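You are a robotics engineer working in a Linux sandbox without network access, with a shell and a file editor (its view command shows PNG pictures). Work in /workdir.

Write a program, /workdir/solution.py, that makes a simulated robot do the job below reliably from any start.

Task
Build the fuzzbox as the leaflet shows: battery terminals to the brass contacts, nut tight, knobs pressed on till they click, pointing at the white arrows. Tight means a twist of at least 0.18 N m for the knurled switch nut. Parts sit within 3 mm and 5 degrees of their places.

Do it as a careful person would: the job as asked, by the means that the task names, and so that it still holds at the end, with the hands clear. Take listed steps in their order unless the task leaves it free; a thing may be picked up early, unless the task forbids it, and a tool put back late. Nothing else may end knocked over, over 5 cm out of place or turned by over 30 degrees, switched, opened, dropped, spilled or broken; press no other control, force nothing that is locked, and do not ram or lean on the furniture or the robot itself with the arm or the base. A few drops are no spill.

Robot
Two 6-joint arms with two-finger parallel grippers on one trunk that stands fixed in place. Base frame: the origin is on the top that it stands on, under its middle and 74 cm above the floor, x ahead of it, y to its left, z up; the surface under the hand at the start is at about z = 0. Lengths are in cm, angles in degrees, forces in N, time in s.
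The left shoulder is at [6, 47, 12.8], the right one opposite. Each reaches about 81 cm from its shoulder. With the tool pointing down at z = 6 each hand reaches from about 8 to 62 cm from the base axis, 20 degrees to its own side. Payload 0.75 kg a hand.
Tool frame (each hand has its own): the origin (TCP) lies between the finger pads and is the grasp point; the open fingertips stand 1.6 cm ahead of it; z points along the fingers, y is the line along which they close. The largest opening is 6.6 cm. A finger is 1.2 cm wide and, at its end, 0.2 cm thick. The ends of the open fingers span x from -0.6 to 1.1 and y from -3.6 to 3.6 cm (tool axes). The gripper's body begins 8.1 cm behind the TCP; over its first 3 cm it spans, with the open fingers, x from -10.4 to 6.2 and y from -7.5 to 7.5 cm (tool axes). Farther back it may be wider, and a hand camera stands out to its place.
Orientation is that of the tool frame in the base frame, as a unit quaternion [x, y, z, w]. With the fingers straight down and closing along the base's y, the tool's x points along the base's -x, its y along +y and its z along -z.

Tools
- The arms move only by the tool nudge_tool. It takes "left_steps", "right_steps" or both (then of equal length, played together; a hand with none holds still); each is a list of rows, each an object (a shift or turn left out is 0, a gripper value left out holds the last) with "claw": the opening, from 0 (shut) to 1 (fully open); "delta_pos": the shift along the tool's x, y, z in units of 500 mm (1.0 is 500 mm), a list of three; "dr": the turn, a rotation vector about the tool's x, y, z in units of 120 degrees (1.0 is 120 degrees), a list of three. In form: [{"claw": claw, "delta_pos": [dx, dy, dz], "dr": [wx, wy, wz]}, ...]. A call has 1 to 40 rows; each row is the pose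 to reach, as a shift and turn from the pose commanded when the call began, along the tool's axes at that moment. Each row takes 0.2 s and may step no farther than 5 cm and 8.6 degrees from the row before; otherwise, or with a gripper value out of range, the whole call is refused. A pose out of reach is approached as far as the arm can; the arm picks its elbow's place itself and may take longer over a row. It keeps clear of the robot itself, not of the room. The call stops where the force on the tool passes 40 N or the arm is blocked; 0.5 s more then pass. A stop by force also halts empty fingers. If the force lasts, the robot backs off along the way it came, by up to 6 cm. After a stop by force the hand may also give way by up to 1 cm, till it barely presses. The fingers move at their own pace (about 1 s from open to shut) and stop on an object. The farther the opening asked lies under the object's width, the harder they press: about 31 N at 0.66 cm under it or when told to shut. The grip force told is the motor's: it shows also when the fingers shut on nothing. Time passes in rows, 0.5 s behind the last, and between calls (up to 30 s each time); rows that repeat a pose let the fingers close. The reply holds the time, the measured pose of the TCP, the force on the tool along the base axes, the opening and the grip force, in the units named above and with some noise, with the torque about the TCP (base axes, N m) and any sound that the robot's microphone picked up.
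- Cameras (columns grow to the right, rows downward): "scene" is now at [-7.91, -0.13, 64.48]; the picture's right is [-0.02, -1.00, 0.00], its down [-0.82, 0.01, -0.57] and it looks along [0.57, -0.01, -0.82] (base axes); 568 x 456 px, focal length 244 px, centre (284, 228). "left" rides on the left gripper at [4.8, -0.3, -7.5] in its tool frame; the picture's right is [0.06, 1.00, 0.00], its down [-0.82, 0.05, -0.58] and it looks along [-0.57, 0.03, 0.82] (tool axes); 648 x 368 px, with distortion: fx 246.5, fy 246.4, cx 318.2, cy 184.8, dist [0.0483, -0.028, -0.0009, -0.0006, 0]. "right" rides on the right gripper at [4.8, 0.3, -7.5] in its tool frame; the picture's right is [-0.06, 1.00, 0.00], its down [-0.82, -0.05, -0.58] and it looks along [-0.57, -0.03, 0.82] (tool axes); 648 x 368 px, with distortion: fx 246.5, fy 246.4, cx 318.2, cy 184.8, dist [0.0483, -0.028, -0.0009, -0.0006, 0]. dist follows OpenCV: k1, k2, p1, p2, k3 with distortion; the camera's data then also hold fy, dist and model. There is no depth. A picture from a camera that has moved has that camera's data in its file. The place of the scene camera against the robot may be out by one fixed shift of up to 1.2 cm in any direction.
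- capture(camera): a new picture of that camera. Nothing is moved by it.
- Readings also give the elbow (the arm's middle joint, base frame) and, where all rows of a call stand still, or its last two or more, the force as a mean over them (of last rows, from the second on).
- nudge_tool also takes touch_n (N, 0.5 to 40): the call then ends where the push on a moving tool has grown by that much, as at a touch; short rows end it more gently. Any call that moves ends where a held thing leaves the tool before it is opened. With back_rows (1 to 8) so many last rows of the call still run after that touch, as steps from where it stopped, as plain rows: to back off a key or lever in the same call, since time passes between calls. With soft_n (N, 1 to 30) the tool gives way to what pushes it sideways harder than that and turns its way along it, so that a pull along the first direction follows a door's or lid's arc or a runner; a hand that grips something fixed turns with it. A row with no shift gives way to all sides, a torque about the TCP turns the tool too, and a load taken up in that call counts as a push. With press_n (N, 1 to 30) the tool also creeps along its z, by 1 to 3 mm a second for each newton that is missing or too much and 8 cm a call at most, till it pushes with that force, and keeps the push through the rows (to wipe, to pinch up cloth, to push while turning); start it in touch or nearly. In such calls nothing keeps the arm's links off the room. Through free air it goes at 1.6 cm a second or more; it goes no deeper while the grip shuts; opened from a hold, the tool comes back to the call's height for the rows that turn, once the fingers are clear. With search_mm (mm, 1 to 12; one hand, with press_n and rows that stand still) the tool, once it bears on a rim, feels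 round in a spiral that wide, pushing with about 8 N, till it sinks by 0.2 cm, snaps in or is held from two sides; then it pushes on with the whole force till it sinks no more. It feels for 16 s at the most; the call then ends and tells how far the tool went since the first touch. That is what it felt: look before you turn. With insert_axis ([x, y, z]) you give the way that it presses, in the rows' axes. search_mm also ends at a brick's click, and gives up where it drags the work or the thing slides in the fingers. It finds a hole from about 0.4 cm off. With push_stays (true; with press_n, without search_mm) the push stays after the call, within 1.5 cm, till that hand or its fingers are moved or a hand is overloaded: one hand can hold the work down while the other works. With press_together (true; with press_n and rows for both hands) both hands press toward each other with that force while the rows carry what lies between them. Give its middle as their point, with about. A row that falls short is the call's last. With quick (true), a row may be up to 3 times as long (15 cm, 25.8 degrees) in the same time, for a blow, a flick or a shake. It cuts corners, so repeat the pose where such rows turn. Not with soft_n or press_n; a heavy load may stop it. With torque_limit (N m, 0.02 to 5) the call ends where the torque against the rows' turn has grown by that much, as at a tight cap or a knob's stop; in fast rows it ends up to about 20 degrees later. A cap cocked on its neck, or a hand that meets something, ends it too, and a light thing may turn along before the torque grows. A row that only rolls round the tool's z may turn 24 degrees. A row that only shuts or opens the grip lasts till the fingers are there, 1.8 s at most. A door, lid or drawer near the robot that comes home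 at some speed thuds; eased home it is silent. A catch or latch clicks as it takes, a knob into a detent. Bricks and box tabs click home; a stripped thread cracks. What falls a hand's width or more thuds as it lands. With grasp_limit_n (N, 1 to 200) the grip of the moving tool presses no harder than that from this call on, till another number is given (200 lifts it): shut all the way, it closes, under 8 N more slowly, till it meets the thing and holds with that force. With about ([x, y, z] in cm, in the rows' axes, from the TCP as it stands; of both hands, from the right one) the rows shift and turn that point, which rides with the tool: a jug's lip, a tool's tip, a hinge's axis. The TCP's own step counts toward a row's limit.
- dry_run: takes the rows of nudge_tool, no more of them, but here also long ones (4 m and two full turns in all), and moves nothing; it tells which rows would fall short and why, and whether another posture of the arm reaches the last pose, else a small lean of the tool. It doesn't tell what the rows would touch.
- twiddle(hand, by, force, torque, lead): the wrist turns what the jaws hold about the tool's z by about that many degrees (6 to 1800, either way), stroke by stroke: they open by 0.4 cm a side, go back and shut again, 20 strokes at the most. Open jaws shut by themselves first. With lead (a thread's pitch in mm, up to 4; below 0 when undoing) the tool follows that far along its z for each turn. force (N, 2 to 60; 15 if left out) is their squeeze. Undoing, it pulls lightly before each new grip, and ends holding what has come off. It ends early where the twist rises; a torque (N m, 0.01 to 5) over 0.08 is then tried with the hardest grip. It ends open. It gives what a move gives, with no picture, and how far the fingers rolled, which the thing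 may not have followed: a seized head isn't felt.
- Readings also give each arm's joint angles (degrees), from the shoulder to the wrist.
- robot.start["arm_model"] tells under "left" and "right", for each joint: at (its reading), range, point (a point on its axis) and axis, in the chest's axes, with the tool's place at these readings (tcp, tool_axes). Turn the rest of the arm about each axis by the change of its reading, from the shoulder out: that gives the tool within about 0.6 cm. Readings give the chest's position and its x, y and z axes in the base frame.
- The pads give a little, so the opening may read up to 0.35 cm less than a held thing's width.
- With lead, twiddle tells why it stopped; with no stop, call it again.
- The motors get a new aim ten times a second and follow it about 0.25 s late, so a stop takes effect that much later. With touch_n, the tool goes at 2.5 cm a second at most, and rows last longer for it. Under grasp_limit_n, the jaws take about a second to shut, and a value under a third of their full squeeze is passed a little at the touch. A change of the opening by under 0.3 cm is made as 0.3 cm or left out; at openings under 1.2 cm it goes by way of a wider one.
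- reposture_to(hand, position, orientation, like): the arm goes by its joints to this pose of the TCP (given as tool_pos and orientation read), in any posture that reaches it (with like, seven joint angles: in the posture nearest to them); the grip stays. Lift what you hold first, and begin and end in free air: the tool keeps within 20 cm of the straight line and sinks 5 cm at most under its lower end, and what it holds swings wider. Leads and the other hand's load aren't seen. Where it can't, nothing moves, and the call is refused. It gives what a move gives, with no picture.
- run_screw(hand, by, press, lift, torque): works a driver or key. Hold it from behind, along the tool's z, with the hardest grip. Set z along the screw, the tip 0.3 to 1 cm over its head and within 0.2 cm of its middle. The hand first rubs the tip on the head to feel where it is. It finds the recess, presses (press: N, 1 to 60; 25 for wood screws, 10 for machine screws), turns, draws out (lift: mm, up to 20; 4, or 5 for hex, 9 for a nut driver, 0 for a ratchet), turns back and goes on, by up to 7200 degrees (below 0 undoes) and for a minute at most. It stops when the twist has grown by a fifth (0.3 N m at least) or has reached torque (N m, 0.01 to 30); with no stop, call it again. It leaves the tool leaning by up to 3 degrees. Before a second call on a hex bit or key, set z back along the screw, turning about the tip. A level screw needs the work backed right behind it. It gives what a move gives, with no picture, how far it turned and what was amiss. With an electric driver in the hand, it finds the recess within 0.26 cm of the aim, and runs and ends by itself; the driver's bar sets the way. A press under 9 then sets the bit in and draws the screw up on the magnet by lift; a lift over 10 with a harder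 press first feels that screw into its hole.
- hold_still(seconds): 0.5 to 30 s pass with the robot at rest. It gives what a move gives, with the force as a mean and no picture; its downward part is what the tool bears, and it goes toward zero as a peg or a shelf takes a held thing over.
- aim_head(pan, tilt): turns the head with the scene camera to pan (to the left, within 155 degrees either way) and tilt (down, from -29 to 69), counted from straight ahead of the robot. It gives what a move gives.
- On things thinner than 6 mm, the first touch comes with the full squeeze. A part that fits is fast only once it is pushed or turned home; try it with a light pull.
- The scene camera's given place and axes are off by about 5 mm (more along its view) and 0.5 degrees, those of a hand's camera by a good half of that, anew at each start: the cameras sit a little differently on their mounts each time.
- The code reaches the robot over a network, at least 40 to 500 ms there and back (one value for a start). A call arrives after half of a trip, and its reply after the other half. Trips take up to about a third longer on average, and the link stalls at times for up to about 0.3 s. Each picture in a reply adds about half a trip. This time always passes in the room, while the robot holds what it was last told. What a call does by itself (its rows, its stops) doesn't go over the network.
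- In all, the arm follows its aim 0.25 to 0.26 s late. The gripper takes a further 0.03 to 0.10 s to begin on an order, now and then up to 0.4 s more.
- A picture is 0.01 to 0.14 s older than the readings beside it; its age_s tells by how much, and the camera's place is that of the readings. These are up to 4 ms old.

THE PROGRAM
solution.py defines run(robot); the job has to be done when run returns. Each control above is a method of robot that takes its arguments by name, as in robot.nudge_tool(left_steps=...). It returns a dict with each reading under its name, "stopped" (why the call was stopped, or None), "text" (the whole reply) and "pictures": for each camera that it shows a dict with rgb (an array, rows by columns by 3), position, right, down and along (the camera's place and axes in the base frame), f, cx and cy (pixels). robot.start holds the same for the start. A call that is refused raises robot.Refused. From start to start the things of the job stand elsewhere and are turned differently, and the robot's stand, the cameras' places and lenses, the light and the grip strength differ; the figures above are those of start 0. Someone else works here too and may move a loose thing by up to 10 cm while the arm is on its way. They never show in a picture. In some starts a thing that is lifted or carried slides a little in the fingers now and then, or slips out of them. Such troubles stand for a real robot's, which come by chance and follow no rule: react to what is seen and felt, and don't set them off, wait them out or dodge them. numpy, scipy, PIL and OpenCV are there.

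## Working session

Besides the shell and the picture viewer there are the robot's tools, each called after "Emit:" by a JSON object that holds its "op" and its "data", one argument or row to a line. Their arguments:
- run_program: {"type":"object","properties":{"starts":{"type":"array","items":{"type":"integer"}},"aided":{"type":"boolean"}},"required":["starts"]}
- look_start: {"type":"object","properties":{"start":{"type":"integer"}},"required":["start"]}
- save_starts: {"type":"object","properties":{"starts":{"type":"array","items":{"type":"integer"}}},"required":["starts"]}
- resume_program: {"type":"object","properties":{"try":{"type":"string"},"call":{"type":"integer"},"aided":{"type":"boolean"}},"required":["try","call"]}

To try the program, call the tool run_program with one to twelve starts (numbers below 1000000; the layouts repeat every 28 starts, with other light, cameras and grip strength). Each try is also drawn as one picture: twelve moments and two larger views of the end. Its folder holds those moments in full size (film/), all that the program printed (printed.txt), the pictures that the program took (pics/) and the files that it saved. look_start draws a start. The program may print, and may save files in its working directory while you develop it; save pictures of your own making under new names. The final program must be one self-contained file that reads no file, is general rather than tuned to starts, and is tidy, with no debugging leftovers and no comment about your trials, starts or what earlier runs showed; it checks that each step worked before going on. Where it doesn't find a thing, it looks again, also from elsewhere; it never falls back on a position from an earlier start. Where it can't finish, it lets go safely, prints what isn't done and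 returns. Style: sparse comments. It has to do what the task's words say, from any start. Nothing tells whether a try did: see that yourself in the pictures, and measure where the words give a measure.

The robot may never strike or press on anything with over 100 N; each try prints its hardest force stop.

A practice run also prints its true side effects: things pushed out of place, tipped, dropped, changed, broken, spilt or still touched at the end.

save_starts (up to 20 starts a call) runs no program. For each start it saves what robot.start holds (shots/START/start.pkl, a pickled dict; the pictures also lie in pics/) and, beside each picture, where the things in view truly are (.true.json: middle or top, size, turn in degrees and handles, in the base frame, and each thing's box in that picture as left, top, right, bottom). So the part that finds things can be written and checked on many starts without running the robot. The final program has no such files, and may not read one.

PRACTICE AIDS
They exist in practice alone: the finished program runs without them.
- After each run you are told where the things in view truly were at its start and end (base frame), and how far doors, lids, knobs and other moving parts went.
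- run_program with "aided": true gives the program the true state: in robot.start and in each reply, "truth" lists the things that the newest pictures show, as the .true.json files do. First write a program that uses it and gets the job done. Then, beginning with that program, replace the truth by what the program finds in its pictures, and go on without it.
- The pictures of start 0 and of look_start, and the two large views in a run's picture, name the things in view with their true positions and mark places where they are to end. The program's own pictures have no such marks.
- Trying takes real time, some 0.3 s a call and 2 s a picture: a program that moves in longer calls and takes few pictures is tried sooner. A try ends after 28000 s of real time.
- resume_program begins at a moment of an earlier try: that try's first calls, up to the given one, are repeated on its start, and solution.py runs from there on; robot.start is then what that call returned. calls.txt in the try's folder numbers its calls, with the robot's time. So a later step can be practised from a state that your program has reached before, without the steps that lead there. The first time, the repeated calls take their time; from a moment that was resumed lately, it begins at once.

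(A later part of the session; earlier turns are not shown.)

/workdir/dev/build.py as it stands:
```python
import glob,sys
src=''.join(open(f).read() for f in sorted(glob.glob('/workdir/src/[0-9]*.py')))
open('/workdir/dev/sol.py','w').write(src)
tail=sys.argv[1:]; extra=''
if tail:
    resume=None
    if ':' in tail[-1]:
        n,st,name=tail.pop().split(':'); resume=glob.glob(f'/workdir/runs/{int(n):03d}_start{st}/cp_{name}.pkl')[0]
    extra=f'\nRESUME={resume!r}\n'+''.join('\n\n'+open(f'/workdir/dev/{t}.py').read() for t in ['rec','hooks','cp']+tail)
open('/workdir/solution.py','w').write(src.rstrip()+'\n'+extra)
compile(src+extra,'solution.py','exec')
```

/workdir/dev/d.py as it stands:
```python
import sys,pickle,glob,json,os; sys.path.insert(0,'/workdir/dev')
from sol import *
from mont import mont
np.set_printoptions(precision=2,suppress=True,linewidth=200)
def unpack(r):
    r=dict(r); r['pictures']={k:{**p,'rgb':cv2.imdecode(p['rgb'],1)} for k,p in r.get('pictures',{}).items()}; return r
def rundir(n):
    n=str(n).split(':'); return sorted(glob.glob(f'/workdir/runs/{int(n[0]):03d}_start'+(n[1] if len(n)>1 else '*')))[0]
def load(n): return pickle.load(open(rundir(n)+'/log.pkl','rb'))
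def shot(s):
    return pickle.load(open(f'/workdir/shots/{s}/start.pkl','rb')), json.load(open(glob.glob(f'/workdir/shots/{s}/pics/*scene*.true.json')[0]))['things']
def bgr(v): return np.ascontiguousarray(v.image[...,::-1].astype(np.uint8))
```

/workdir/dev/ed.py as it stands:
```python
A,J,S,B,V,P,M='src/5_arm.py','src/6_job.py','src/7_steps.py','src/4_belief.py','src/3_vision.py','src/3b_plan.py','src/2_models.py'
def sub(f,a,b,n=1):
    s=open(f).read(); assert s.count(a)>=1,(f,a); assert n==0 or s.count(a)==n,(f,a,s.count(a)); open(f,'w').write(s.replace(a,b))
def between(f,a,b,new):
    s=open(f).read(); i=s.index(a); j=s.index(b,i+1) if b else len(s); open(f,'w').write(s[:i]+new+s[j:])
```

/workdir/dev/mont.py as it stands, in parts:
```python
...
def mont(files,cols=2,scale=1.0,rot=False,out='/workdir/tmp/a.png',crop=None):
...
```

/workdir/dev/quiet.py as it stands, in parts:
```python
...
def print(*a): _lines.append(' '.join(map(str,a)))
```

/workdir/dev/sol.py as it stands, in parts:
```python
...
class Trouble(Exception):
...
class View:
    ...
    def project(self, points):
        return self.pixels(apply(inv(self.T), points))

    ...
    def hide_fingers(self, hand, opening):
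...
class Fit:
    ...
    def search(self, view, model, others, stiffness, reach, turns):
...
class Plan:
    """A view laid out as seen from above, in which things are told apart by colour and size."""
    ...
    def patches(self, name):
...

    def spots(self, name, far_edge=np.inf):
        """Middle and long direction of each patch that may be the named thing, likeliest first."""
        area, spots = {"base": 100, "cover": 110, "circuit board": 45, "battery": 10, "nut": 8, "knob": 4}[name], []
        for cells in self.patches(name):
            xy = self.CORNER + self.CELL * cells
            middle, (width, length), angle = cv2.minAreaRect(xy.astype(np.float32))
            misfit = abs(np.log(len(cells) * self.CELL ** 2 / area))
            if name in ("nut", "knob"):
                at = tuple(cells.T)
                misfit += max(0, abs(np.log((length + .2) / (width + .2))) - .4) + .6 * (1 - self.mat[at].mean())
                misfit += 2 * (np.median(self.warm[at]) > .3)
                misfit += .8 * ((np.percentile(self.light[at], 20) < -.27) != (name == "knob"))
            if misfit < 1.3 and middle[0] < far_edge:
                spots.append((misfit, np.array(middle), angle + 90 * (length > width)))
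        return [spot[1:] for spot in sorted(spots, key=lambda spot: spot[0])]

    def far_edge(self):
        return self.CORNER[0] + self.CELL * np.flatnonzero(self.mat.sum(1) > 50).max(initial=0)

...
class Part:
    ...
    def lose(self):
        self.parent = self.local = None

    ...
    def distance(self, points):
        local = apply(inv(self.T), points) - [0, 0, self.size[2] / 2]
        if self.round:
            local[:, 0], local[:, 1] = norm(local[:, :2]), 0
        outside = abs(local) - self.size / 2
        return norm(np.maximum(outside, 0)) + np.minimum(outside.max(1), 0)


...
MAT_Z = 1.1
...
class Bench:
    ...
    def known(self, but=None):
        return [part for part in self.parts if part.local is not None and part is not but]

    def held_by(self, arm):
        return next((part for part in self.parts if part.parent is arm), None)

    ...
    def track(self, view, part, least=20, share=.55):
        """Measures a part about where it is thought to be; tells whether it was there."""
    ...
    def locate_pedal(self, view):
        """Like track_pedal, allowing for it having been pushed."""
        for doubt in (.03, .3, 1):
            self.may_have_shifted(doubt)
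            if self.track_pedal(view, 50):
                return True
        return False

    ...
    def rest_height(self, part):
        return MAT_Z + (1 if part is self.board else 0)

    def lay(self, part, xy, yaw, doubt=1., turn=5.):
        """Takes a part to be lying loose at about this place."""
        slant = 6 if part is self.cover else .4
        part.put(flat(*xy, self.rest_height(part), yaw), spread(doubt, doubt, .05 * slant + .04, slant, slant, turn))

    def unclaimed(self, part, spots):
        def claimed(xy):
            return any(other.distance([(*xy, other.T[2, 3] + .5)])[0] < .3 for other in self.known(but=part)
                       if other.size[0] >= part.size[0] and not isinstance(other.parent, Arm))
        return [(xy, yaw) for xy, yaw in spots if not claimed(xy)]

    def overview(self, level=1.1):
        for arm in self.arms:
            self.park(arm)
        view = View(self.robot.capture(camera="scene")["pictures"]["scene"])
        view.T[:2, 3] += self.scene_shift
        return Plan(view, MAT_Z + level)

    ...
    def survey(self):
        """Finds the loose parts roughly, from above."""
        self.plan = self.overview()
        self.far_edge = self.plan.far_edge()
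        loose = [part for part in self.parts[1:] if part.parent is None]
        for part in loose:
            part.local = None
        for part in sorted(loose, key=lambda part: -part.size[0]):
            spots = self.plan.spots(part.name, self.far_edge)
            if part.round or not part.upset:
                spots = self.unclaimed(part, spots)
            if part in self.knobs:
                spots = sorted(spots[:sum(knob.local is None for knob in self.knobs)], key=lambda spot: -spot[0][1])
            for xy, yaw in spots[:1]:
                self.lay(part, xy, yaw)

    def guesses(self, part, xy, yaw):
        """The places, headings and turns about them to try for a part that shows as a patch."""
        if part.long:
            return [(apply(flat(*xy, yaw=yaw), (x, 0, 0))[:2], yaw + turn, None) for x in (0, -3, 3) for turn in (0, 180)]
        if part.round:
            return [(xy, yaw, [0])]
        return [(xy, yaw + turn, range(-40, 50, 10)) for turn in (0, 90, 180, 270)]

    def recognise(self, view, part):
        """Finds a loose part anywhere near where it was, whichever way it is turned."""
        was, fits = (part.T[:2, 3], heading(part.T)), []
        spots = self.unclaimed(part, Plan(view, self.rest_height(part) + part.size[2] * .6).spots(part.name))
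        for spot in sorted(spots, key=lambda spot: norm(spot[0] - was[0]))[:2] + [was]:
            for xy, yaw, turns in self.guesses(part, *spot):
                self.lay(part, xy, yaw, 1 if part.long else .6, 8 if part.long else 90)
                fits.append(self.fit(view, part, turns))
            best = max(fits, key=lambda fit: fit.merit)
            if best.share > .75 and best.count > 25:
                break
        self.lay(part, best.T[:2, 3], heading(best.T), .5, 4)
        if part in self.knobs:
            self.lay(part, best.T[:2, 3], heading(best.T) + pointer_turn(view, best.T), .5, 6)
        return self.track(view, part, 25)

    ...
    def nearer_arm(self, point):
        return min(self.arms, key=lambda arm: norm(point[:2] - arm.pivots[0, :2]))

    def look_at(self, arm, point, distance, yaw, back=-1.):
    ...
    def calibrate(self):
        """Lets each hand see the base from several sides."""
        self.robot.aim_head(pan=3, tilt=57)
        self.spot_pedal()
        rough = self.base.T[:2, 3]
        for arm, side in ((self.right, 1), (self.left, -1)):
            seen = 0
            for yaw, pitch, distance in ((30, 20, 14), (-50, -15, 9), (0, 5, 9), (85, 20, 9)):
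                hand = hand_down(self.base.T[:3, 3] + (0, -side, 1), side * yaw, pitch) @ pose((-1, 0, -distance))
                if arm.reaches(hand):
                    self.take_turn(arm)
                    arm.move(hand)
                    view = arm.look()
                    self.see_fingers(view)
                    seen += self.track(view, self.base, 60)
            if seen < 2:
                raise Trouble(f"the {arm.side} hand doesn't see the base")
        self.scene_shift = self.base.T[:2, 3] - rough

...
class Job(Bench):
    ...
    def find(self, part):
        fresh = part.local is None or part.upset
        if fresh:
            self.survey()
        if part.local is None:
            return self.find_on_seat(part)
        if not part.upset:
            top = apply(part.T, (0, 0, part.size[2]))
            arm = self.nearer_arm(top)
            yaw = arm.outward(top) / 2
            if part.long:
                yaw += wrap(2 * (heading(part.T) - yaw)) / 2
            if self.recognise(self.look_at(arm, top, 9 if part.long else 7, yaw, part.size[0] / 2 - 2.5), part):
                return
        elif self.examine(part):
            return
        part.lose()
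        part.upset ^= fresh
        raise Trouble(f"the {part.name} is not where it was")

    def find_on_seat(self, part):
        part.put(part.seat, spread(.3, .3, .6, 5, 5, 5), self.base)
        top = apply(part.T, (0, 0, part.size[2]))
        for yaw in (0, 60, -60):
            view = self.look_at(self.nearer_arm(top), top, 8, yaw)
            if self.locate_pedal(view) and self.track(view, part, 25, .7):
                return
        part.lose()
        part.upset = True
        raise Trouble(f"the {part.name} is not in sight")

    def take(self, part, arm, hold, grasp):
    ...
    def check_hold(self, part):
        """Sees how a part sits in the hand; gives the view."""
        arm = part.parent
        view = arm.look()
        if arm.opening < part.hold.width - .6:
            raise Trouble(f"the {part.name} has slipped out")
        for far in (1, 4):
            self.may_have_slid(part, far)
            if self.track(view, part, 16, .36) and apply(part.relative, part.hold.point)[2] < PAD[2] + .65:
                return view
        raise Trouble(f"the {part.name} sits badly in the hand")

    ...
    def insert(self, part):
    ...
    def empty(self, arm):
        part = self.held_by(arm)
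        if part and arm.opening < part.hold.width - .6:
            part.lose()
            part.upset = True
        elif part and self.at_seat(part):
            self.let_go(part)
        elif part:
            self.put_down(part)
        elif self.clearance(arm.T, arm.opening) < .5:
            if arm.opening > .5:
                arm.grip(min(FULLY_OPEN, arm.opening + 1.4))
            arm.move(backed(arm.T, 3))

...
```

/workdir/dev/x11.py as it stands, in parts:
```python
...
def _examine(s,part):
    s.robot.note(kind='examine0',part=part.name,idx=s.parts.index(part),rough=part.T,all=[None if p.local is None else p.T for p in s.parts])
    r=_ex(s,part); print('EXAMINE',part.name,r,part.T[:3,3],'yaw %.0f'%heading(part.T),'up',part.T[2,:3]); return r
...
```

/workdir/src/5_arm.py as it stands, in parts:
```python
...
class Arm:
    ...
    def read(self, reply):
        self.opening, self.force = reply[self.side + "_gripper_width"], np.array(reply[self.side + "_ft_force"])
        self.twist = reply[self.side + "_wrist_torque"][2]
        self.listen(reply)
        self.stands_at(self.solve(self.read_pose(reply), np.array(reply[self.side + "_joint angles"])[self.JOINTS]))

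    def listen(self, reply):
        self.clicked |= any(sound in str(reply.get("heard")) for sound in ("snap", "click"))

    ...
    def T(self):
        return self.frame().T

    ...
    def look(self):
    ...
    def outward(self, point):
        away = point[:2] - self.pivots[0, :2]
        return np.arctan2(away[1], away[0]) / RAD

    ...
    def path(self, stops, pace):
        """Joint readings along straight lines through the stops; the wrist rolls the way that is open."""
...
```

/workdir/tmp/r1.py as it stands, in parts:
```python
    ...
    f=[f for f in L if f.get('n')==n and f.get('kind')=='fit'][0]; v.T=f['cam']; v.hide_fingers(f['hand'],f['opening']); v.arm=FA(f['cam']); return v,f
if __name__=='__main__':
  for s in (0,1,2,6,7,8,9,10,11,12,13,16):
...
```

Emit:
{"op": "resume_program", "data": {
  "try": "028_start1",
  "call": 68
}}

```text
start 1: the program ran to its end; ended at 113 s after 4 calls; force stops 0; side effects: none; picture: runs/032_start1/film.png
truly, at the start (base frame, cm): yellow pedal battery middle [39.9, 26.5, 2.0], turned -142.0 degrees; fuzz circuit board middle [26.5, -17.0, 3.6], turned -90.0 degrees; orange pedal cover middle [18.7, 16.2, 2.7], turned 180.0 degrees; knurled switch nut middle [35.6, 12.8, 1.7], turned 75.0 degrees; black pedal knob middle [42.5, -5.5, 2.0], turned -44.0 degrees; black pedal knob middle [37.5, -7.8, 2.0], turned -105.0 degrees; black pedal knob middle [39.3, -15.6, 2.0], turned -121.0 degrees; pedal base middle [27.5, 4.0, 4.1], turned -90.0 degrees; pedal parts board middle [34.0, 4.0, 1.1], turned -90.0 degrees; fuzzbox leaflet middle [60.3, 7.3, 13.3], turned -90.0 degrees
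truly, at the end (base frame, cm): yellow pedal battery middle [27.5, 6.4, 2.7], turned -90.0 degrees; fuzz circuit board middle [21.3, 5.1, 2.1], turned -93.0 degrees; orange pedal cover middle [18.7, 16.2, 2.7], turned 180.0 degrees; knurled switch nut middle [35.6, 12.8, 1.7], turned 75.0 degrees; black pedal knob middle [42.5, -5.5, 2.0], turned -44.0 degrees; black pedal knob middle [37.5, -7.8, 2.0], turned -105.0 degrees; black pedal knob middle [39.3, -15.6, 2.0], turned -121.0 degrees; pedal base middle [27.5, 4.0, 4.1], turned -90.0 degrees; pedal parts board middle [34.0, 4.0, 1.1], turned -90.0 degrees; fuzzbox leaflet middle [60.3, 7.3, 13.3], turned -90.0 degrees; teal t-shirt middle [59.2, -34.8, 4.4], its own corners (two of the hem, then the upper outer ends) [[49.8, -35.6, 0.3], [60.2, -32.9, 0.2], [51.1, -47.6, 1.2], [52.3, -28.8, 0.1]], the middle of its top edge [70.2, -38.0, 0.5], 12% lying open
Traceback (most recent call last):
  File "solution.py", lin
```

Emit:
{"op": "resume_program", "data": {
  "try": "028_start5",
  "call": 100
}}

```text
start 5: the program ran to its end; ended at 177 s after 5 calls; force stops 0; side effects: none; picture: runs/033_start5/film.png
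truly, at the start (base frame, cm): yellow pedal battery middle [42.9, 26.2, 2.0], turned -51.0 degrees; fuzz circuit board middle [26.5, -17.0, 3.6], turned -90.0 degrees; orange pedal cover middle [28.6, 27.3, 2.8], turned -73.0 degrees; knurled switch nut middle [38.6, 12.2, 1.7], turned 146.0 degrees; black pedal knob middle [37.7, -4.0, 2.0], turned -99.0 degrees; black pedal knob middle [40.7, -8.5, 2.0], turned 178.0 degrees; black pedal knob middle [42.9, -17.9, 2.0], turned 84.0 degrees; pedal base middle [27.5, 4.0, 4.1], turned -90.0 degrees; pedal parts board middle [34.0, 4.0, 1.1], turned -90.0 degrees; fuzzbox leaflet middle [59.9, 3.5, 13.3], turned -91.0 degrees; teal t-shirt middle [59.2, -34.8, 4.4], its own corners (two of the hem, then the upper outer ends) [[49.8, -35.6, 0.3], [60.2, -32.9, 0.2], [51.1, -47.6, 1.2], [52.3, -28.8, 0.1]], the middle of its top edge [70.2, -38.0, 0.5], 12% lying open
truly, at the end (base frame, cm): 
Traceback (most recent call last):
  File "solution.py", lin
```

```bash
cd /workdir && for r in 030 031 032 033; do tail -12 runs/${r}_*/dev.txt | cut -c1-170; done
```

```text
    views = [self.look_at(arm, middle, 7 + .7 * part.size[0], along + turn) for turn in (-80, 80, 0)]
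             ~~~~~~~~~~~~^^^^^^^^^^^^^^^^^^^^^^^^^^^^^^^^^^^^^^^^^^^^^^^^^^
  File "solution.py", line 1287, in look_at
    return arm.look()
           ~~~~~~~~^^
  File "solution.py", line 1937, in _look
    v=_lk(s); s.robot.note(kind='look',cam=v.T,hand=s.T,opening=s.opening); return v
  File "solution.py", line 840, in look
    self.opening = reply[self.side + "_gripper_width"]
                   ~~~~~^^^^^^^^^^^^^^^^^^^^^^^^^^^^^^
KeyError: 'left_gripper_width'

    views = [self.look_at(arm, middle, 7 + .7 * part.size[0], along + turn) for turn in (-80, 80, 0)]
             ~~~~~~~~~~~~^^^^^^^^^^^^^^^^^^^^^^^^^^^^^^^^^^^^^^^^^^^^^^^^^^
  File "solution.py", line 1287, in look_at
    return arm.look()
           ~~~~~~~~^^
  File "solution.py", line 1937, in _look
    v=_lk(s); s.robot.note(kind='look',cam=v.T,hand=s.T,opening=s.opening); return v
  File "solution.py", line 840, in look
    self.opening = reply[self.side + "_gripper_width"]
                   ~~~~~^^^^^^^^^^^^^^^^^^^^^^^^^^^^^^
KeyError: 'left_gripper_width'

  File "solution.py", line 1411, in find_on_seat
    view = self.look_at(self.nearer_arm(top), top, 8, yaw)
  File "solution.py", line 1287, in look_at
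    return arm.look()
           ~~~~~~~~^^
  File "solution.py", line 1937, in _look
    v=_lk(s); s.robot.note(kind='look',cam=v.T,hand=s.T,opening=s.opening); return v
  File "solution.py", line 840, in look
    self.opening = reply[self.side + "_gripper_width"]
                   ~~~~~^^^^^^^^^^^^^^^^^^^^^^^^^^^^^^
KeyError: 'left_gripper_width'

    views = [self.look_at(arm, middle, 7 + .7 * part.size[0], along + turn) for turn in (-80, 80, 0)]
             ~~~~~~~~~~~~^^^^^^^^^^^^^^^^^^^^^^^^^^^^^^^^^^^^^^^^^^^^^^^^^^
  File "solution.py", line 1287, in look_at
    return arm.look()
           ~~~~~~~~^^
  File "solution.py", line 1937, in _look
    v=_lk(s); s.robot.note(kind='look',cam=v.T,hand=s.T,opening=s.opening); return v
  File "solution.py", line 840, in look
    self.opening = reply[self.side + "_gripper_width"]
                   ~~~~~^^^^^^^^^^^^^^^^^^^^^^^^^^^^^^
KeyError: 'left_gripper_width'
```

```bash
cd /workdir && cat > tmp/e6.py <<'EOF'
import sys; sys.path.insert(0,'dev')
from ed import *
sub(A,'''        self.opening = reply[self.side + "_gripper_width"]
        self.listen(reply)
        view = View(''','''        self.listen(reply)
        view = View(''')
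sub(S,'''        view = arm.look()
        if arm.opening < part.hold.width - .6:
            raise Trouble(f"the {part.name} has slipped out")
''','''        if arm.opening < part.hold.width - .6:
            raise Trouble(f"the {part.name} has slipped out")
        view = arm.look()
''')
sub(S,'''        part = self.held_by(arm)
        if part and arm.opening <''','''        part = self.held_by(arm)
        if part:
            arm.read(self.robot.hold_still(seconds=1))
        if part and arm.opening <''')
EOF
python3 tmp/e6.py; python3 dev/build.py quiet f28 x11
cat > tmp/p1.py <<'EOF'
import sys; sys.path.insert(0,'/workdir/dev')
from d import *
ims=[]
for s in map(int,sys.argv[1:]):
    L=load(f'28:{s}'); e=[e for e in L if e['name']=='capture' and 'scene' in e['reply']['pictures']][-1]
    v=View(unpack(e['reply'])['pictures']['scene']); p=Plan(v,2.2); name=('battery','circuit board','cover')[s%3]
    print(s,name,[(len(c)*.04,(p.CORNER+.2*c.mean(0)).round(1)) for c in p.patches(name)],p.spots(name,p.far_edge()))
    ims.append(cv2.resize(bgr(v)[170:350,170:410],None,fx=2.6,fy=2.6,interpolation=cv2.INTER_CUBIC))
    e=[e for e in L if e['name']=='capture'][-1]; ims.append(cv2.resize(bgr(View(list(unpack(e['reply'])['pictures'].values())[0])),(824,468)))
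mont(ims,2)
EOF
python3 tmp/p1.py 1 4 10
```

```text
1 circuit board [] []
4 circuit board [(11.16, array([16.2,  2.7]))] []
10 circuit board [(29.28, array([ 25. , -12.7]))] [(array([ 25.23, -12.59]), 95.04245328903198)]
```

View /workdir/tmp/a.png

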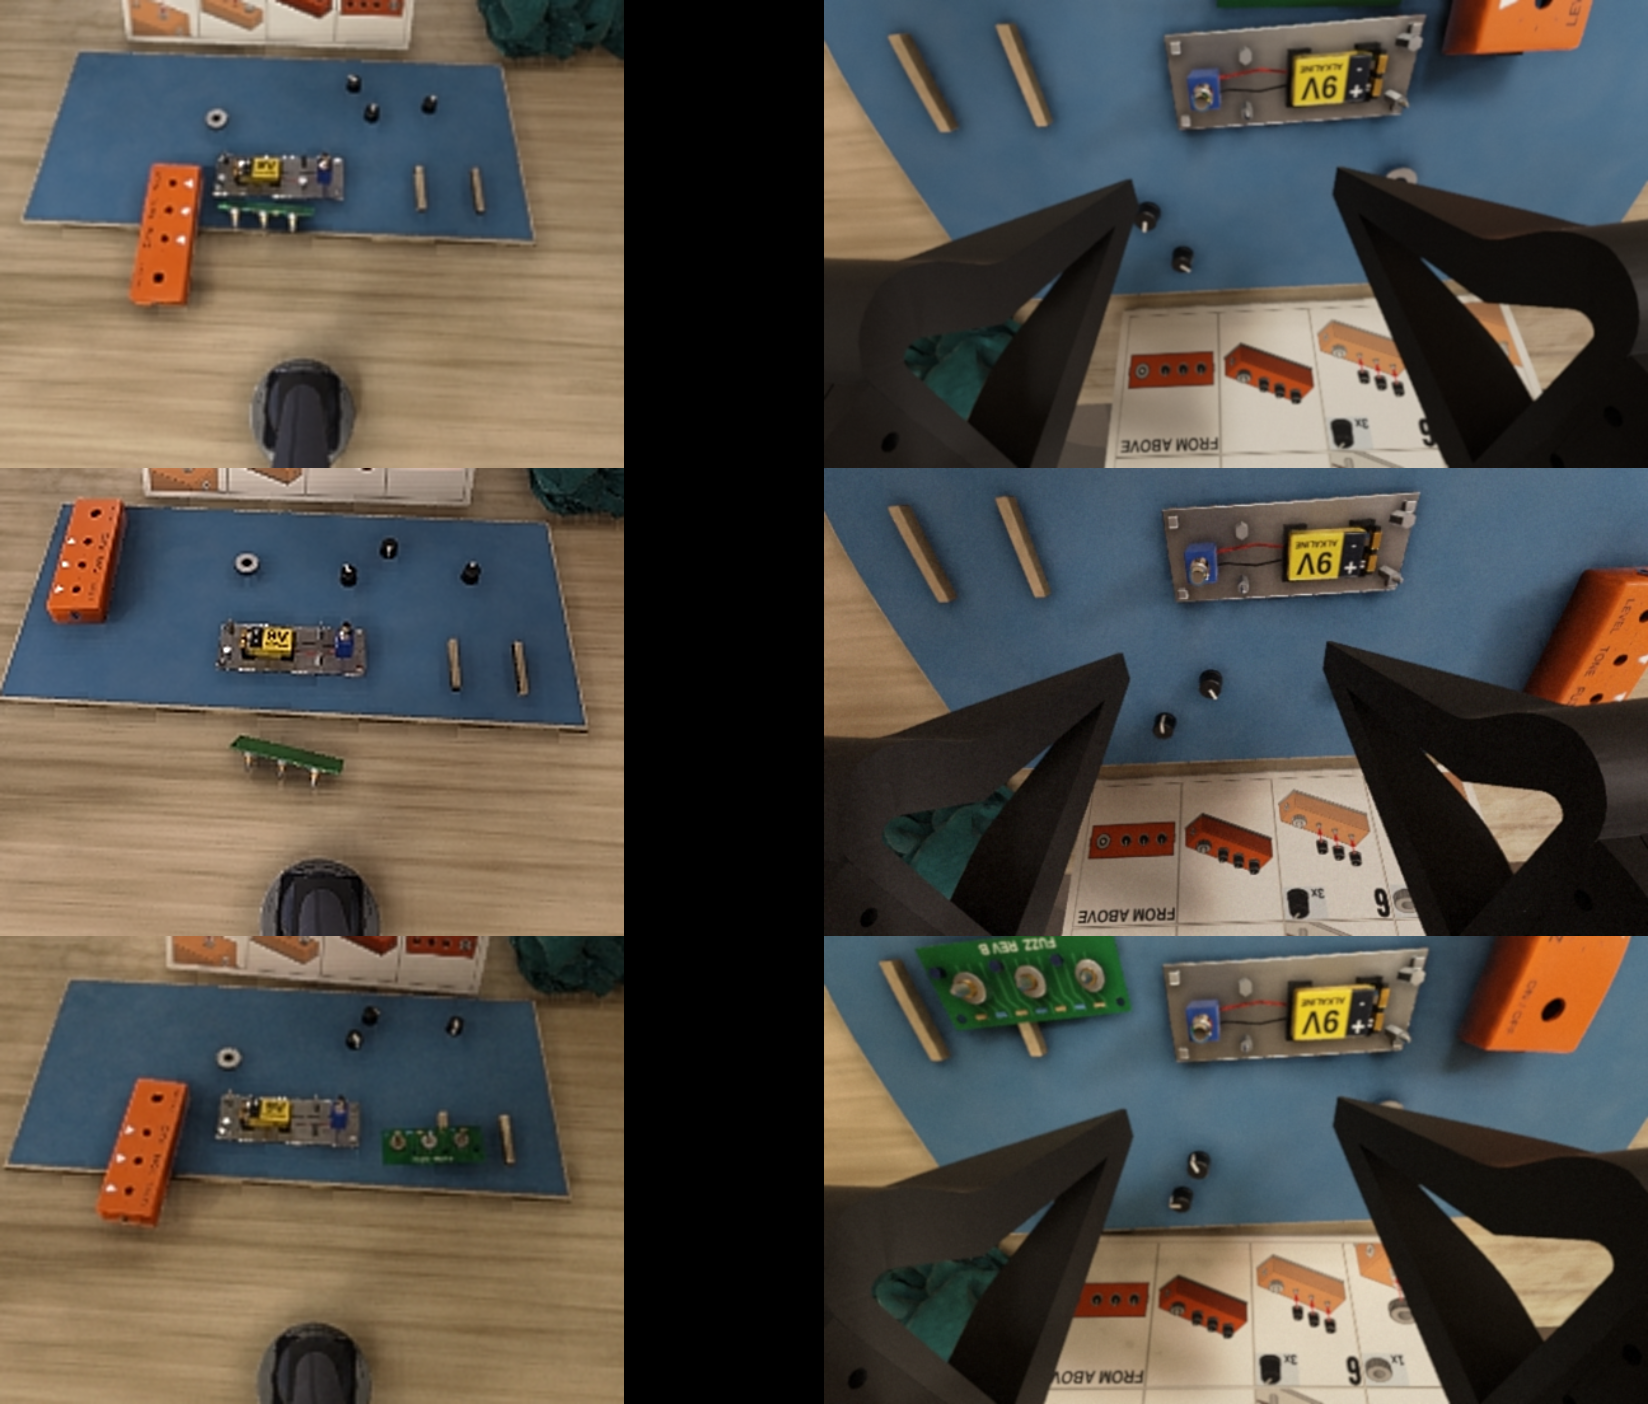

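```bash
cd /workdir && cat > tmp/e7.py <<'EOF'
import sys; sys.path.insert(0,'dev')
from ed import *
sub(P,'def spots(self, name, far_edge=np.inf):','def spots(self, name, far_edge=np.inf, leeway=1.3):')
sub(P,'if misfit < 1.3 and','if misfit < leeway and')
between(J,'    def unclaimed(self','    def overview(','''    def spots(self, plan, part):
        """Where a plan may show a loose part; only a fallen one of its own colour is looked for on other things."""
        def claimed(xy):
            return any(other.distance([(*xy, other.T[2, 3] + .5)])[0] < .3 for other in self.known(but=part)
                       if other.size[0] >= part.size[0] and not isinstance(other.parent, Arm))
        if part.upset and not part.round:
            return plan.spots(part.name, self.far_edge, 1.8)
        return [(xy, yaw) for xy, yaw in plan.spots(part.name, self.far_edge) if not claimed(xy)]

''')
sub(J,'''            spots = self.plan.spots(part.name, self.far_edge)
            if part.round or not part.upset:
                spots = self.unclaimed(part, spots)
''','''            spots = self.spots(self.plan, part)
''')
sub(J,'self.unclaimed(part, Plan(view, self.rest_height(part) + part.size[2] * .6).spots(part.name))','self.spots(Plan(view, self.rest_height(part) + part.size[2] * .6), part)')
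sub(J,'''    def guesses(self''','''    def search(self, part):
        """Looks all round the pedal, with the hands' cameras, for a part that doesn't show from above."""
        for y, (x, yaw) in product((0, 17, -17, 32), ((10, 0), (-4, 100), (-9, 0))):
            point = self.base.T[:3, 3] + (x, y, 0)
            arm = self.nearer_arm(point)
            view = self.look_at(arm, point, 18, arm.outward(point) + yaw * (1 if arm is self.left else -1))
            for spot in self.spots(Plan(view, MAT_Z + 1.1), part)[:1]:
                return self.lay(part, *spot)
        raise Trouble(f"the {part.name} is not in sight")

    def guesses(self''')
sub(S,'''        if part.local is None:
            return self.find_on_seat(part)
''','''        if part.local is None:
            if part.round and self.find_on_seat(part):
                return
            self.search(part)
''')
sub(S,'''            if self.locate_pedal(view) and self.track(view, part, 25, .7):
                return
        part.lose()
        part.upset = True
        raise Trouble(f"the {part.name} is not in sight")
''','''            if self.locate_pedal(view) and self.track(view, part, 25, .7):
                return True
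        part.lose()
''')
EOF
python3 tmp/e7.py; python3 dev/build.py quiet f28 x11
```

```text
(no output)
```

Emit:
{"op": "resume_program", "data": {
  "try": "028_start3",
  "call": 39
}}

```text
start 3: the program ran to its end; ended at 347 s after 151 calls; force stops 1, the hardest at 56 N; side effects: none; picture: runs/034_start3/film.png
truly, at the start (base frame, cm): yellow pedal battery middle [34.8, 23.9, 2.0], turned -5.0 degrees; fuzz circuit board middle [26.5, -17.0, 3.6], turned -90.0 degrees; orange pedal cover middle [36.8, 31.0, 2.8], turned 7.0 degrees; knurled switch nut middle [42.3, 11.8, 1.7], turned 36.0 degrees; black pedal knob middle [43.3, -5.4, 2.0], turned -110.0 degrees; black pedal knob middle [38.3, -10.2, 2.0], turned 147.0 degrees; black pedal knob middle [41.5, -14.6, 2.0], turned 125.0 degrees; pedal base middle [27.5, 4.0, 4.1], turned -90.0 degrees; pedal parts board middle [34.0, 4.0, 1.1], turned -90.0 degrees; fuzzbox leaflet middle [58.5, 4.0, 13.3], turned -90.0 degrees; teal t-shirt middle [59.2, -34.8, 4.4], its own corners (two of the hem, then the upper outer ends) [[49.8, -35.6, 0.3], [60.2, -32.9, 0.2], [51.1, -47.6, 1.2], [52.3, -28.8, 0.1]], the middle of its top edge [70.2, -38.0, 0.5], 12% lying open
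truly, at the end (base frame, cm): yellow pedal battery middle [35.3, 7.7, 2.0], turned -88.0 degrees; fuzz circuit board middle [26.5, -17.0, 3.6], turned -90.0 degrees; orange pedal cover middle [36.8, 31.0, 2.8], turned 7.0 degrees; knurled switch nut middle [42.3, 11.8, 1.7], turned 36.0 degrees; black pedal knob middle [43.3, -5.4, 2.0], turned -110.0 degrees; black pedal knob middle [38.3, -10.2, 2.0], turned 147.0 degrees; black pedal knob middle [41.5, -14.6, 2.0], turned 125.0 degrees; teal t-shirt middle [59.2, -34.8, 4.4], its own corners (two of the hem, then the upper outer ends) [[49.8, -35.6, 0.3], [60.2, -32.9, 0.2], [51.1, -47.6, 1.2], [52.3, -28.8, 0.1]], the middle of its top edge [70.2, -38.0, 0.5], 12% lying open; pedal base middle [27.5, 4.0, 4.1], turned -90.0 degrees; pedal parts board middle [34.0, 4.0, 1.1], turned -90.0 degrees
TURN left w4.8 here tilt 16 there tilt 16 goal [32.29 17.   ; TURN left w2.6 here tilt 3 there tilt 5 goal [38.04 20.    2; trouble: the battery is not where it was; trouble: no way to take the battery; trouble: no way to take the battery; TURN left w2.6 here tilt 33 there tilt 32 goal [35.   8.   1; trouble: no way to take the battery; trouble: no way to take the battery; trouble: no way to take the battery; TURN left w4.8 here tilt 23 there tilt 42 goal [32.44 17.   ; trouble: stopped in row 2 (left hand): the force on the tool; trouble: no way to take the battery; Traceback (most recent call last):
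  File "solution.py", lin
```

Emit:
{"op": "resume_program", "data": {
  "try": "028_start1",
  "call": 68
}}

```text
start 1: the program ran to its end; ended at 208 s after 62 calls; force stops 0; side effects: none; picture: runs/035_start1/film.png
truly, at the start (base frame, cm): yellow pedal battery middle [39.9, 26.5, 2.0], turned -142.0 degrees; fuzz circuit board middle [26.5, -17.0, 3.6], turned -90.0 degrees; orange pedal cover middle [18.7, 16.2, 2.7], turned 180.0 degrees; knurled switch nut middle [35.6, 12.8, 1.7], turned 75.0 degrees; black pedal knob middle [42.5, -5.5, 2.0], turned -44.0 degrees; black pedal knob middle [37.5, -7.8, 2.0], turned -105.0 degrees; black pedal knob middle [39.3, -15.6, 2.0], turned -121.0 degrees; pedal base middle [27.5, 4.0, 4.1], turned -90.0 degrees; pedal parts board middle [34.0, 4.0, 1.1], turned -90.0 degrees; fuzzbox leaflet middle [60.3, 7.3, 13.3], turned -90.0 degrees
truly, at the end (base frame, cm): fuzz circuit board middle [27.5, 5.8, 5.0], turned -90.0 degrees; orange pedal cover middle [18.7, 16.2, 2.7], turned 180.0 degrees; knurled switch nut middle [35.6, 12.8, 1.7], turned 75.0 degrees; black pedal knob middle [37.5, -7.8, 2.0], turned -105.0 degrees; black pedal knob middle [39.3, -15.6, 2.0], turned -121.0 degrees; pedal base middle [27.5, 4.0, 4.1], turned -90.0 degrees; pedal parts board middle [34.0, 4.0, 1.1], turned -90.0 degrees; fuzzbox leaflet middle [60.3, 7.3, 13.3], turned -90.0 degrees; teal t-shirt middle [59.2, -34.8, 4.4], its own corners (two of the hem, then the upper outer ends) [[49.8, -35.6, 0.3], [60.2, -32.9, 0.2], [51.1, -47.6, 1.2], [52.3, -28.8, 0.1]], the middle of its top edge [70.2, -38.0, 0.5], 12% lying open
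TURN left w0.16 here tilt 38 there tilt 45 goal [35.   21.97; DONE
```

Emit:
{"op": "resume_program", "data": {
  "try": "028_start5",
  "call": 100
}}

```text
start 5: the program ran to its end; ended at 1371 s after 613 calls; force stops 3, the hardest at 44 N; side effects: none; picture: runs/036_start5/film.png
truly, at the start (base frame, cm): yellow pedal battery middle [42.9, 26.2, 2.0], turned -51.0 degrees; fuzz circuit board middle [26.5, -17.0, 3.6], turned -90.0 degrees; orange pedal cover middle [28.6, 27.3, 2.8], turned -73.0 degrees; knurled switch nut middle [38.6, 12.2, 1.7], turned 146.0 degrees; black pedal knob middle [37.7, -4.0, 2.0], turned -99.0 degrees; black pedal knob middle [40.7, -8.5, 2.0], turned 178.0 degrees; black pedal knob middle [42.9, -17.9, 2.0], turned 84.0 degrees; pedal base middle [27.5, 4.0, 4.1], turned -90.0 degrees; pedal parts board middle [34.0, 4.0, 1.1], turned -90.0 degrees; fuzzbox leaflet middle [59.9, 3.5, 13.3], turned -91.0 degrees; teal t-shirt middle [59.2, -34.8, 4.4], its own corners (two of the hem, then the upper outer ends) [[49.8, -35.6, 0.3], [60.2, -32.9, 0.2], [51.1, -47.6, 1.2], [52.3, -28.8, 0.1]], the middle of its top edge [70.2, -38.0, 0.5], 12% lying open
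truly, at the end (base frame, cm): fuzz circuit board middle [27.5, 5.8, 5.0], turned -89.0 degrees; orange pedal cover middle [31.7, 29.1, 2.8], turned -63.0 degrees; knurled switch nut middle [39.0, 12.3, 1.7], turned 142.0 degrees; black pedal knob middle [37.7, -4.0, 2.0], turned -99.0 degrees; black pedal knob middle [40.7, -8.5, 2.0], turned 178.0 degrees; black pedal knob middle [42.9, -17.9, 2.0], turned 84.0 degrees; teal t-shirt middle [59.2, -34.8, 4.4], its own corners (two of the hem, then the upper outer ends) [[49.8, -35.6, 0.3], [60.2, -32.9, 0.2], [51.1, -47.6, 1.2], [52.3, -28.8, 0.1]], the middle of its top edge [70.2, -38.0, 0.5], 12% lying open; pedal base middle [27.5, 4.0, 4.1], turned -90.0 degrees; pedal parts board middle [34.0, 4.0, 1.1], turned -90.0 degrees
TURN left w0.2 here tilt 3 there tilt 76 goal [30.43 23.82  ; TURN left w0.2 here tilt 3 there tilt 76 goal [40.18 27.43  ; trouble: the cover sits badly in the hand; TURN left w0.2 here tilt 2 there tilt 76 goal [39.57 28.18  ; TURN left w0.2 here tilt 1 there tilt 76 goal [30.43 26.82  ; TURN left w0.2 here tilt 2 there tilt 76 goal [36.35 29.    ; TURN left w0.2 here tilt 2 there tilt 76 goal [27.43 26.82  ; trouble: the cover doesn't come to lie upright; TURN left w0.2 here tilt 5 there tilt 76 goal [33.57 26.82  ; TURN left w3.4 here tilt 11 there tilt 60 goal [40.26 25.57 ; trouble: the cover is not where it was; TURN left w3.4 here tilt 11 there tilt 60 goal [37.58 20.74 ; TURN left w0.2 here tilt 2 there tilt 76 goal [30.43 26.82  ; TURN left w0.2 here tilt 4 there tilt 76 goal [37.18 21.57  ; TURN left w0.2 here tilt 4 there tilt 76 goal [24.57 22.18  ; trouble: the cover doesn't come to lie upright; TURN left w0.2 here tilt 0 there tilt 76 goal [26.82 18.43  ; TURN left w0.2 here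 tilt 8 there tilt 76 goal [24.57 16.18  ; TURN left w0.2 here tilt 3 there tilt 76 goal [37.18 24.57  ; TURN left w0.2 here tilt 1 there tilt 76 goal [33.43 20.82  ; trouble: the cover doesn't come to lie upright; TURN left w0.2 here tilt 7 there tilt 76 goal [39.57 22.18  ; TURN left w0.2 here tilt 0 there tilt 76 goal [27.35 20.    ; TURN left w0.2 here tilt 31 there tilt 31 goal [37.25 20.43 ; TURN left w0.2 here tilt 18 there tilt 76 goal [30.43 20.82 ; trouble: the cover doesn't come to lie upright; TURN left w0.2 here tilt 7 there tilt 76 goal [36.57 23.82  ; TURN left w0.2 here tilt 1 there tilt 76 goal [27.35 23.    ; TURN left w0.2 here tilt 2 there tilt 76 goal [39.35 29.    ; trouble: stopped in row 8 (left hand): the held thing left t; trouble: stopped in row 2 (left hand): the force on the tool; trouble: stopped in row 2 (left hand): the force on the tool; trouble: stopped in row 2 (left hand): the force on the tool; TURN left w0.2 here tilt 3 there tilt 76 goal [39.57 28.18  ; trouble: the cover is not where it was; Traceback (most recent call last):
  File "solution.py", lin
```

```bash
cd /workdir && grep -E "OUTL|EXAM|TURN|trouble|grip|BAD|stopped" runs/034_start3/dev.txt | cut -c1-210 | head -60
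```

```text
[43] L grip 6.6 -> 6.6 f [ 2.9 -4.6  0.8]  
OUTLINES 12 0.2s [(array([29.5,  7.1,  2.2]), array([-0.9 ,  0.29, -0.33])), (array([29.8,  6.6,  0.7]), array([-0.23,  0.89,  0.38])), (array([30.5,  6.7, -0.4]), array([-0.08, -0.02,  1.  ]))]
EXAMINE battery True [30.68  7.1   1.81] yaw -89 up [-0.09  0.33 -0.94]
TURN left w4.8 here tilt 16 there tilt 16 goal [32.29 17.    3.18] tilt 160
[58] L grip 0.0 -> 4.74 f [ 1.9 -3.2  2.8]  
[64] L grip 6.1 -> 6.14 f [ 0.5 -0.6  0.9]  
[70] L grip 6.6 -> 6.6 f [ 0.  -0.5 -0.5]  
OUTLINES 12 0.3s [(array([30.7, 15.7, -0.5]), array([-0.07,  1.  ,  0.01])), (array([31.6, 15.6, -2.4]), array([-0.07,  0.  ,  1.  ])), (array([31.4, 15. , -1.3]), array([-0.05,  1.  ,  0.01]))]
EXAMINE battery True [31.74 16.02 -0.74] yaw -91 up [ 0.06  0.05 -1.  ]
TURN left w2.6 here tilt 3 there tilt 5 goal [38.04 20.    2.91] tilt 177
  [79] left battery BAD n=28 sh=0.27 su=3.0 [-0.32  0.28 -0.54  0.61 -1.76 -0.32]
  [79] left battery BAD n=29 sh=0.28 su=1.6 [-0.55  0.27 -0.26  1.14 -1.02 -0.28]
trouble: the battery is not where it was
[84] L grip 6.6 -> 6.6 f [ 1.3 -2.   0.4]  
OUTLINES 4 0.2s [(array([32.2, 16.1,  1.4]), array([-1.  ,  0.04,  0.02]))]
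EXAMINE battery True [30.3  16.14  1.27] yaw 121 up [1.   0.04 0.02]
trouble: no way to take the battery
OUTLINES 4 0.3s [(array([32.4, 16. ,  1.2]), array([ 0.99, -0.15, -0.01]))]
EXAMINE battery True [30.42 16.07  1.15] yaw 105 up [0.99 0.16 0.04]
trouble: no way to take the battery
OUTLINES 4 0.2s [(array([31.6, 16.4,  0.4]), array([ 0.9 , -0.03,  0.44]))]
EXAMINE battery True [31.62 16.62  0.56] yaw 94 up [ 0.9  -0.03  0.43]
TURN left w2.6 here tilt 33 there tilt 32 goal [35.   8.   1.1] tilt 0
[120] L grip 0.0 -> 2.54 f [-1.6  2.9 -1.2]  
[126] L grip 3.9 -> 3.94 f [ 0.8 -0.9 -2.1]  
[133] L grip 6.6 -> 6.6 f [ 1.1 -1.5  1.1]  
OUTLINES 4 0.2s [(array([35.7,  6.4,  1.4]), array([-0.99,  0.11,  0.01]))]
EXAMINE battery True [33.77  6.25  1.1 ] yaw 111 up [0.99 0.1  0.03]
trouble: no way to take the battery
OUTLINES 4 0.3s [(array([34.2,  6.2,  1.2]), array([0.98, 0.2 , 0.02]))]
EXAMINE battery True [35.59  6.32  1.58] yaw 107 up [ 0.98 -0.18 -0.05]
trouble: no way to take the battery
OUTLINES 4 0.2s [(array([35.8,  6.4,  1.5]), array([-0.99,  0.1 ,  0.02]))]
EXAMINE battery True [34.28  6.34  1.19] yaw 58 up [ 1.    0.08 -0.05]
trouble: no way to take the battery
OUTLINES 12 0.2s [(array([34.2,  5.9, -0.6]), array([-0.09,  1.  ,  0.02])), (array([35.1,  5.8, -2.7]), array([-0.09, -0.02,  1.  ])), (array([35.2,  5.9, -2.7]), array([-0.03,  0.09,  1.  ]))]
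EXAMINE battery True [35.41  6.66 -0.37] yaw -87 up [ 0.1   0.99 -0.08]
TURN left w4.8 here tilt 23 there tilt 42 goal [32.44 17.    1.75] tilt 30
[175] t=318.7 Ls [33.73  6.73  0.48] y-174 err [0.02 0.23 2.29] [ 0.1 -1.  -0.2] f [-2.5  3.9  6.4] w 6.12  stopped in row 2 (left hand): the force on the tool passed its limit at 56 N (the readings are from af
trouble: stopped in row 2 (left hand): the force on the tool passed its limit at 56 N (the readings are from after the stop); the commanded pose is now the measured one
[176] L grip 6.6 -> 6.6 f [-0.4 -2.  -2.2]  
OUTLINES 4 0.2s [(array([34.2,  6.2,  1. ]), array([0.99, 0.16, 0.  ]))]
EXAMINE battery True [33.91  6.11  1.03] yaw 109 up [0.99 0.15 0.04]
trouble: no way to take the battery
```

```bash
cd /workdir && cat > tmp/ex1.py <<'EOF'
"""ex1.py run:start k... : the three views of the k-th examine, cropped"""
import sys; sys.path.insert(0,'/workdir/dev')
from d import *
def examines(L):
    out=[]
    for i,e in enumerate(L):
        if e.get('kind')=='examine0':
            vs=[]
            for k in range(i,len(L)):
                if L[k].get('kind')=='look':
                    v=View(list(unpack(L[k-1]['reply'])['pictures'].values())[0]); v.T=L[k]['cam']; v.hide_fingers(L[k]['hand'],L[k]['opening']); vs.append(v)
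                    if len(vs)==3: break
            if len(vs)==3: out.append((e,vs))
    return out
if __name__=='__main__':
    E=examines(load(sys.argv[1])); ims=[]
    for k in map(int,sys.argv[2:]):
        e,vs=E[k]
        for v in vs:
            c=v.project(np.r_[e['rough'][:2,3],2.2]).astype(int); r=130 if e['part'] in('cover','circuit board') else 75
            im=cv2.copyMakeBorder(bgr(v),200,200,200,200,cv2.BORDER_CONSTANT)[c[1]+200-r:c[1]+200+r,c[0]+200-r:c[0]+200+r]
            im=cv2.resize(im,(260,260),interpolation=cv2.INTER_CUBIC); cv2.putText(im,str(k),(5,18),0,.6,(0,255,255),2); ims.append(im)
    mont(ims,6)
EOF
python3 tmp/ex1.py 34:3 0 1 2 3 4 5
```

```text
(no output)
```

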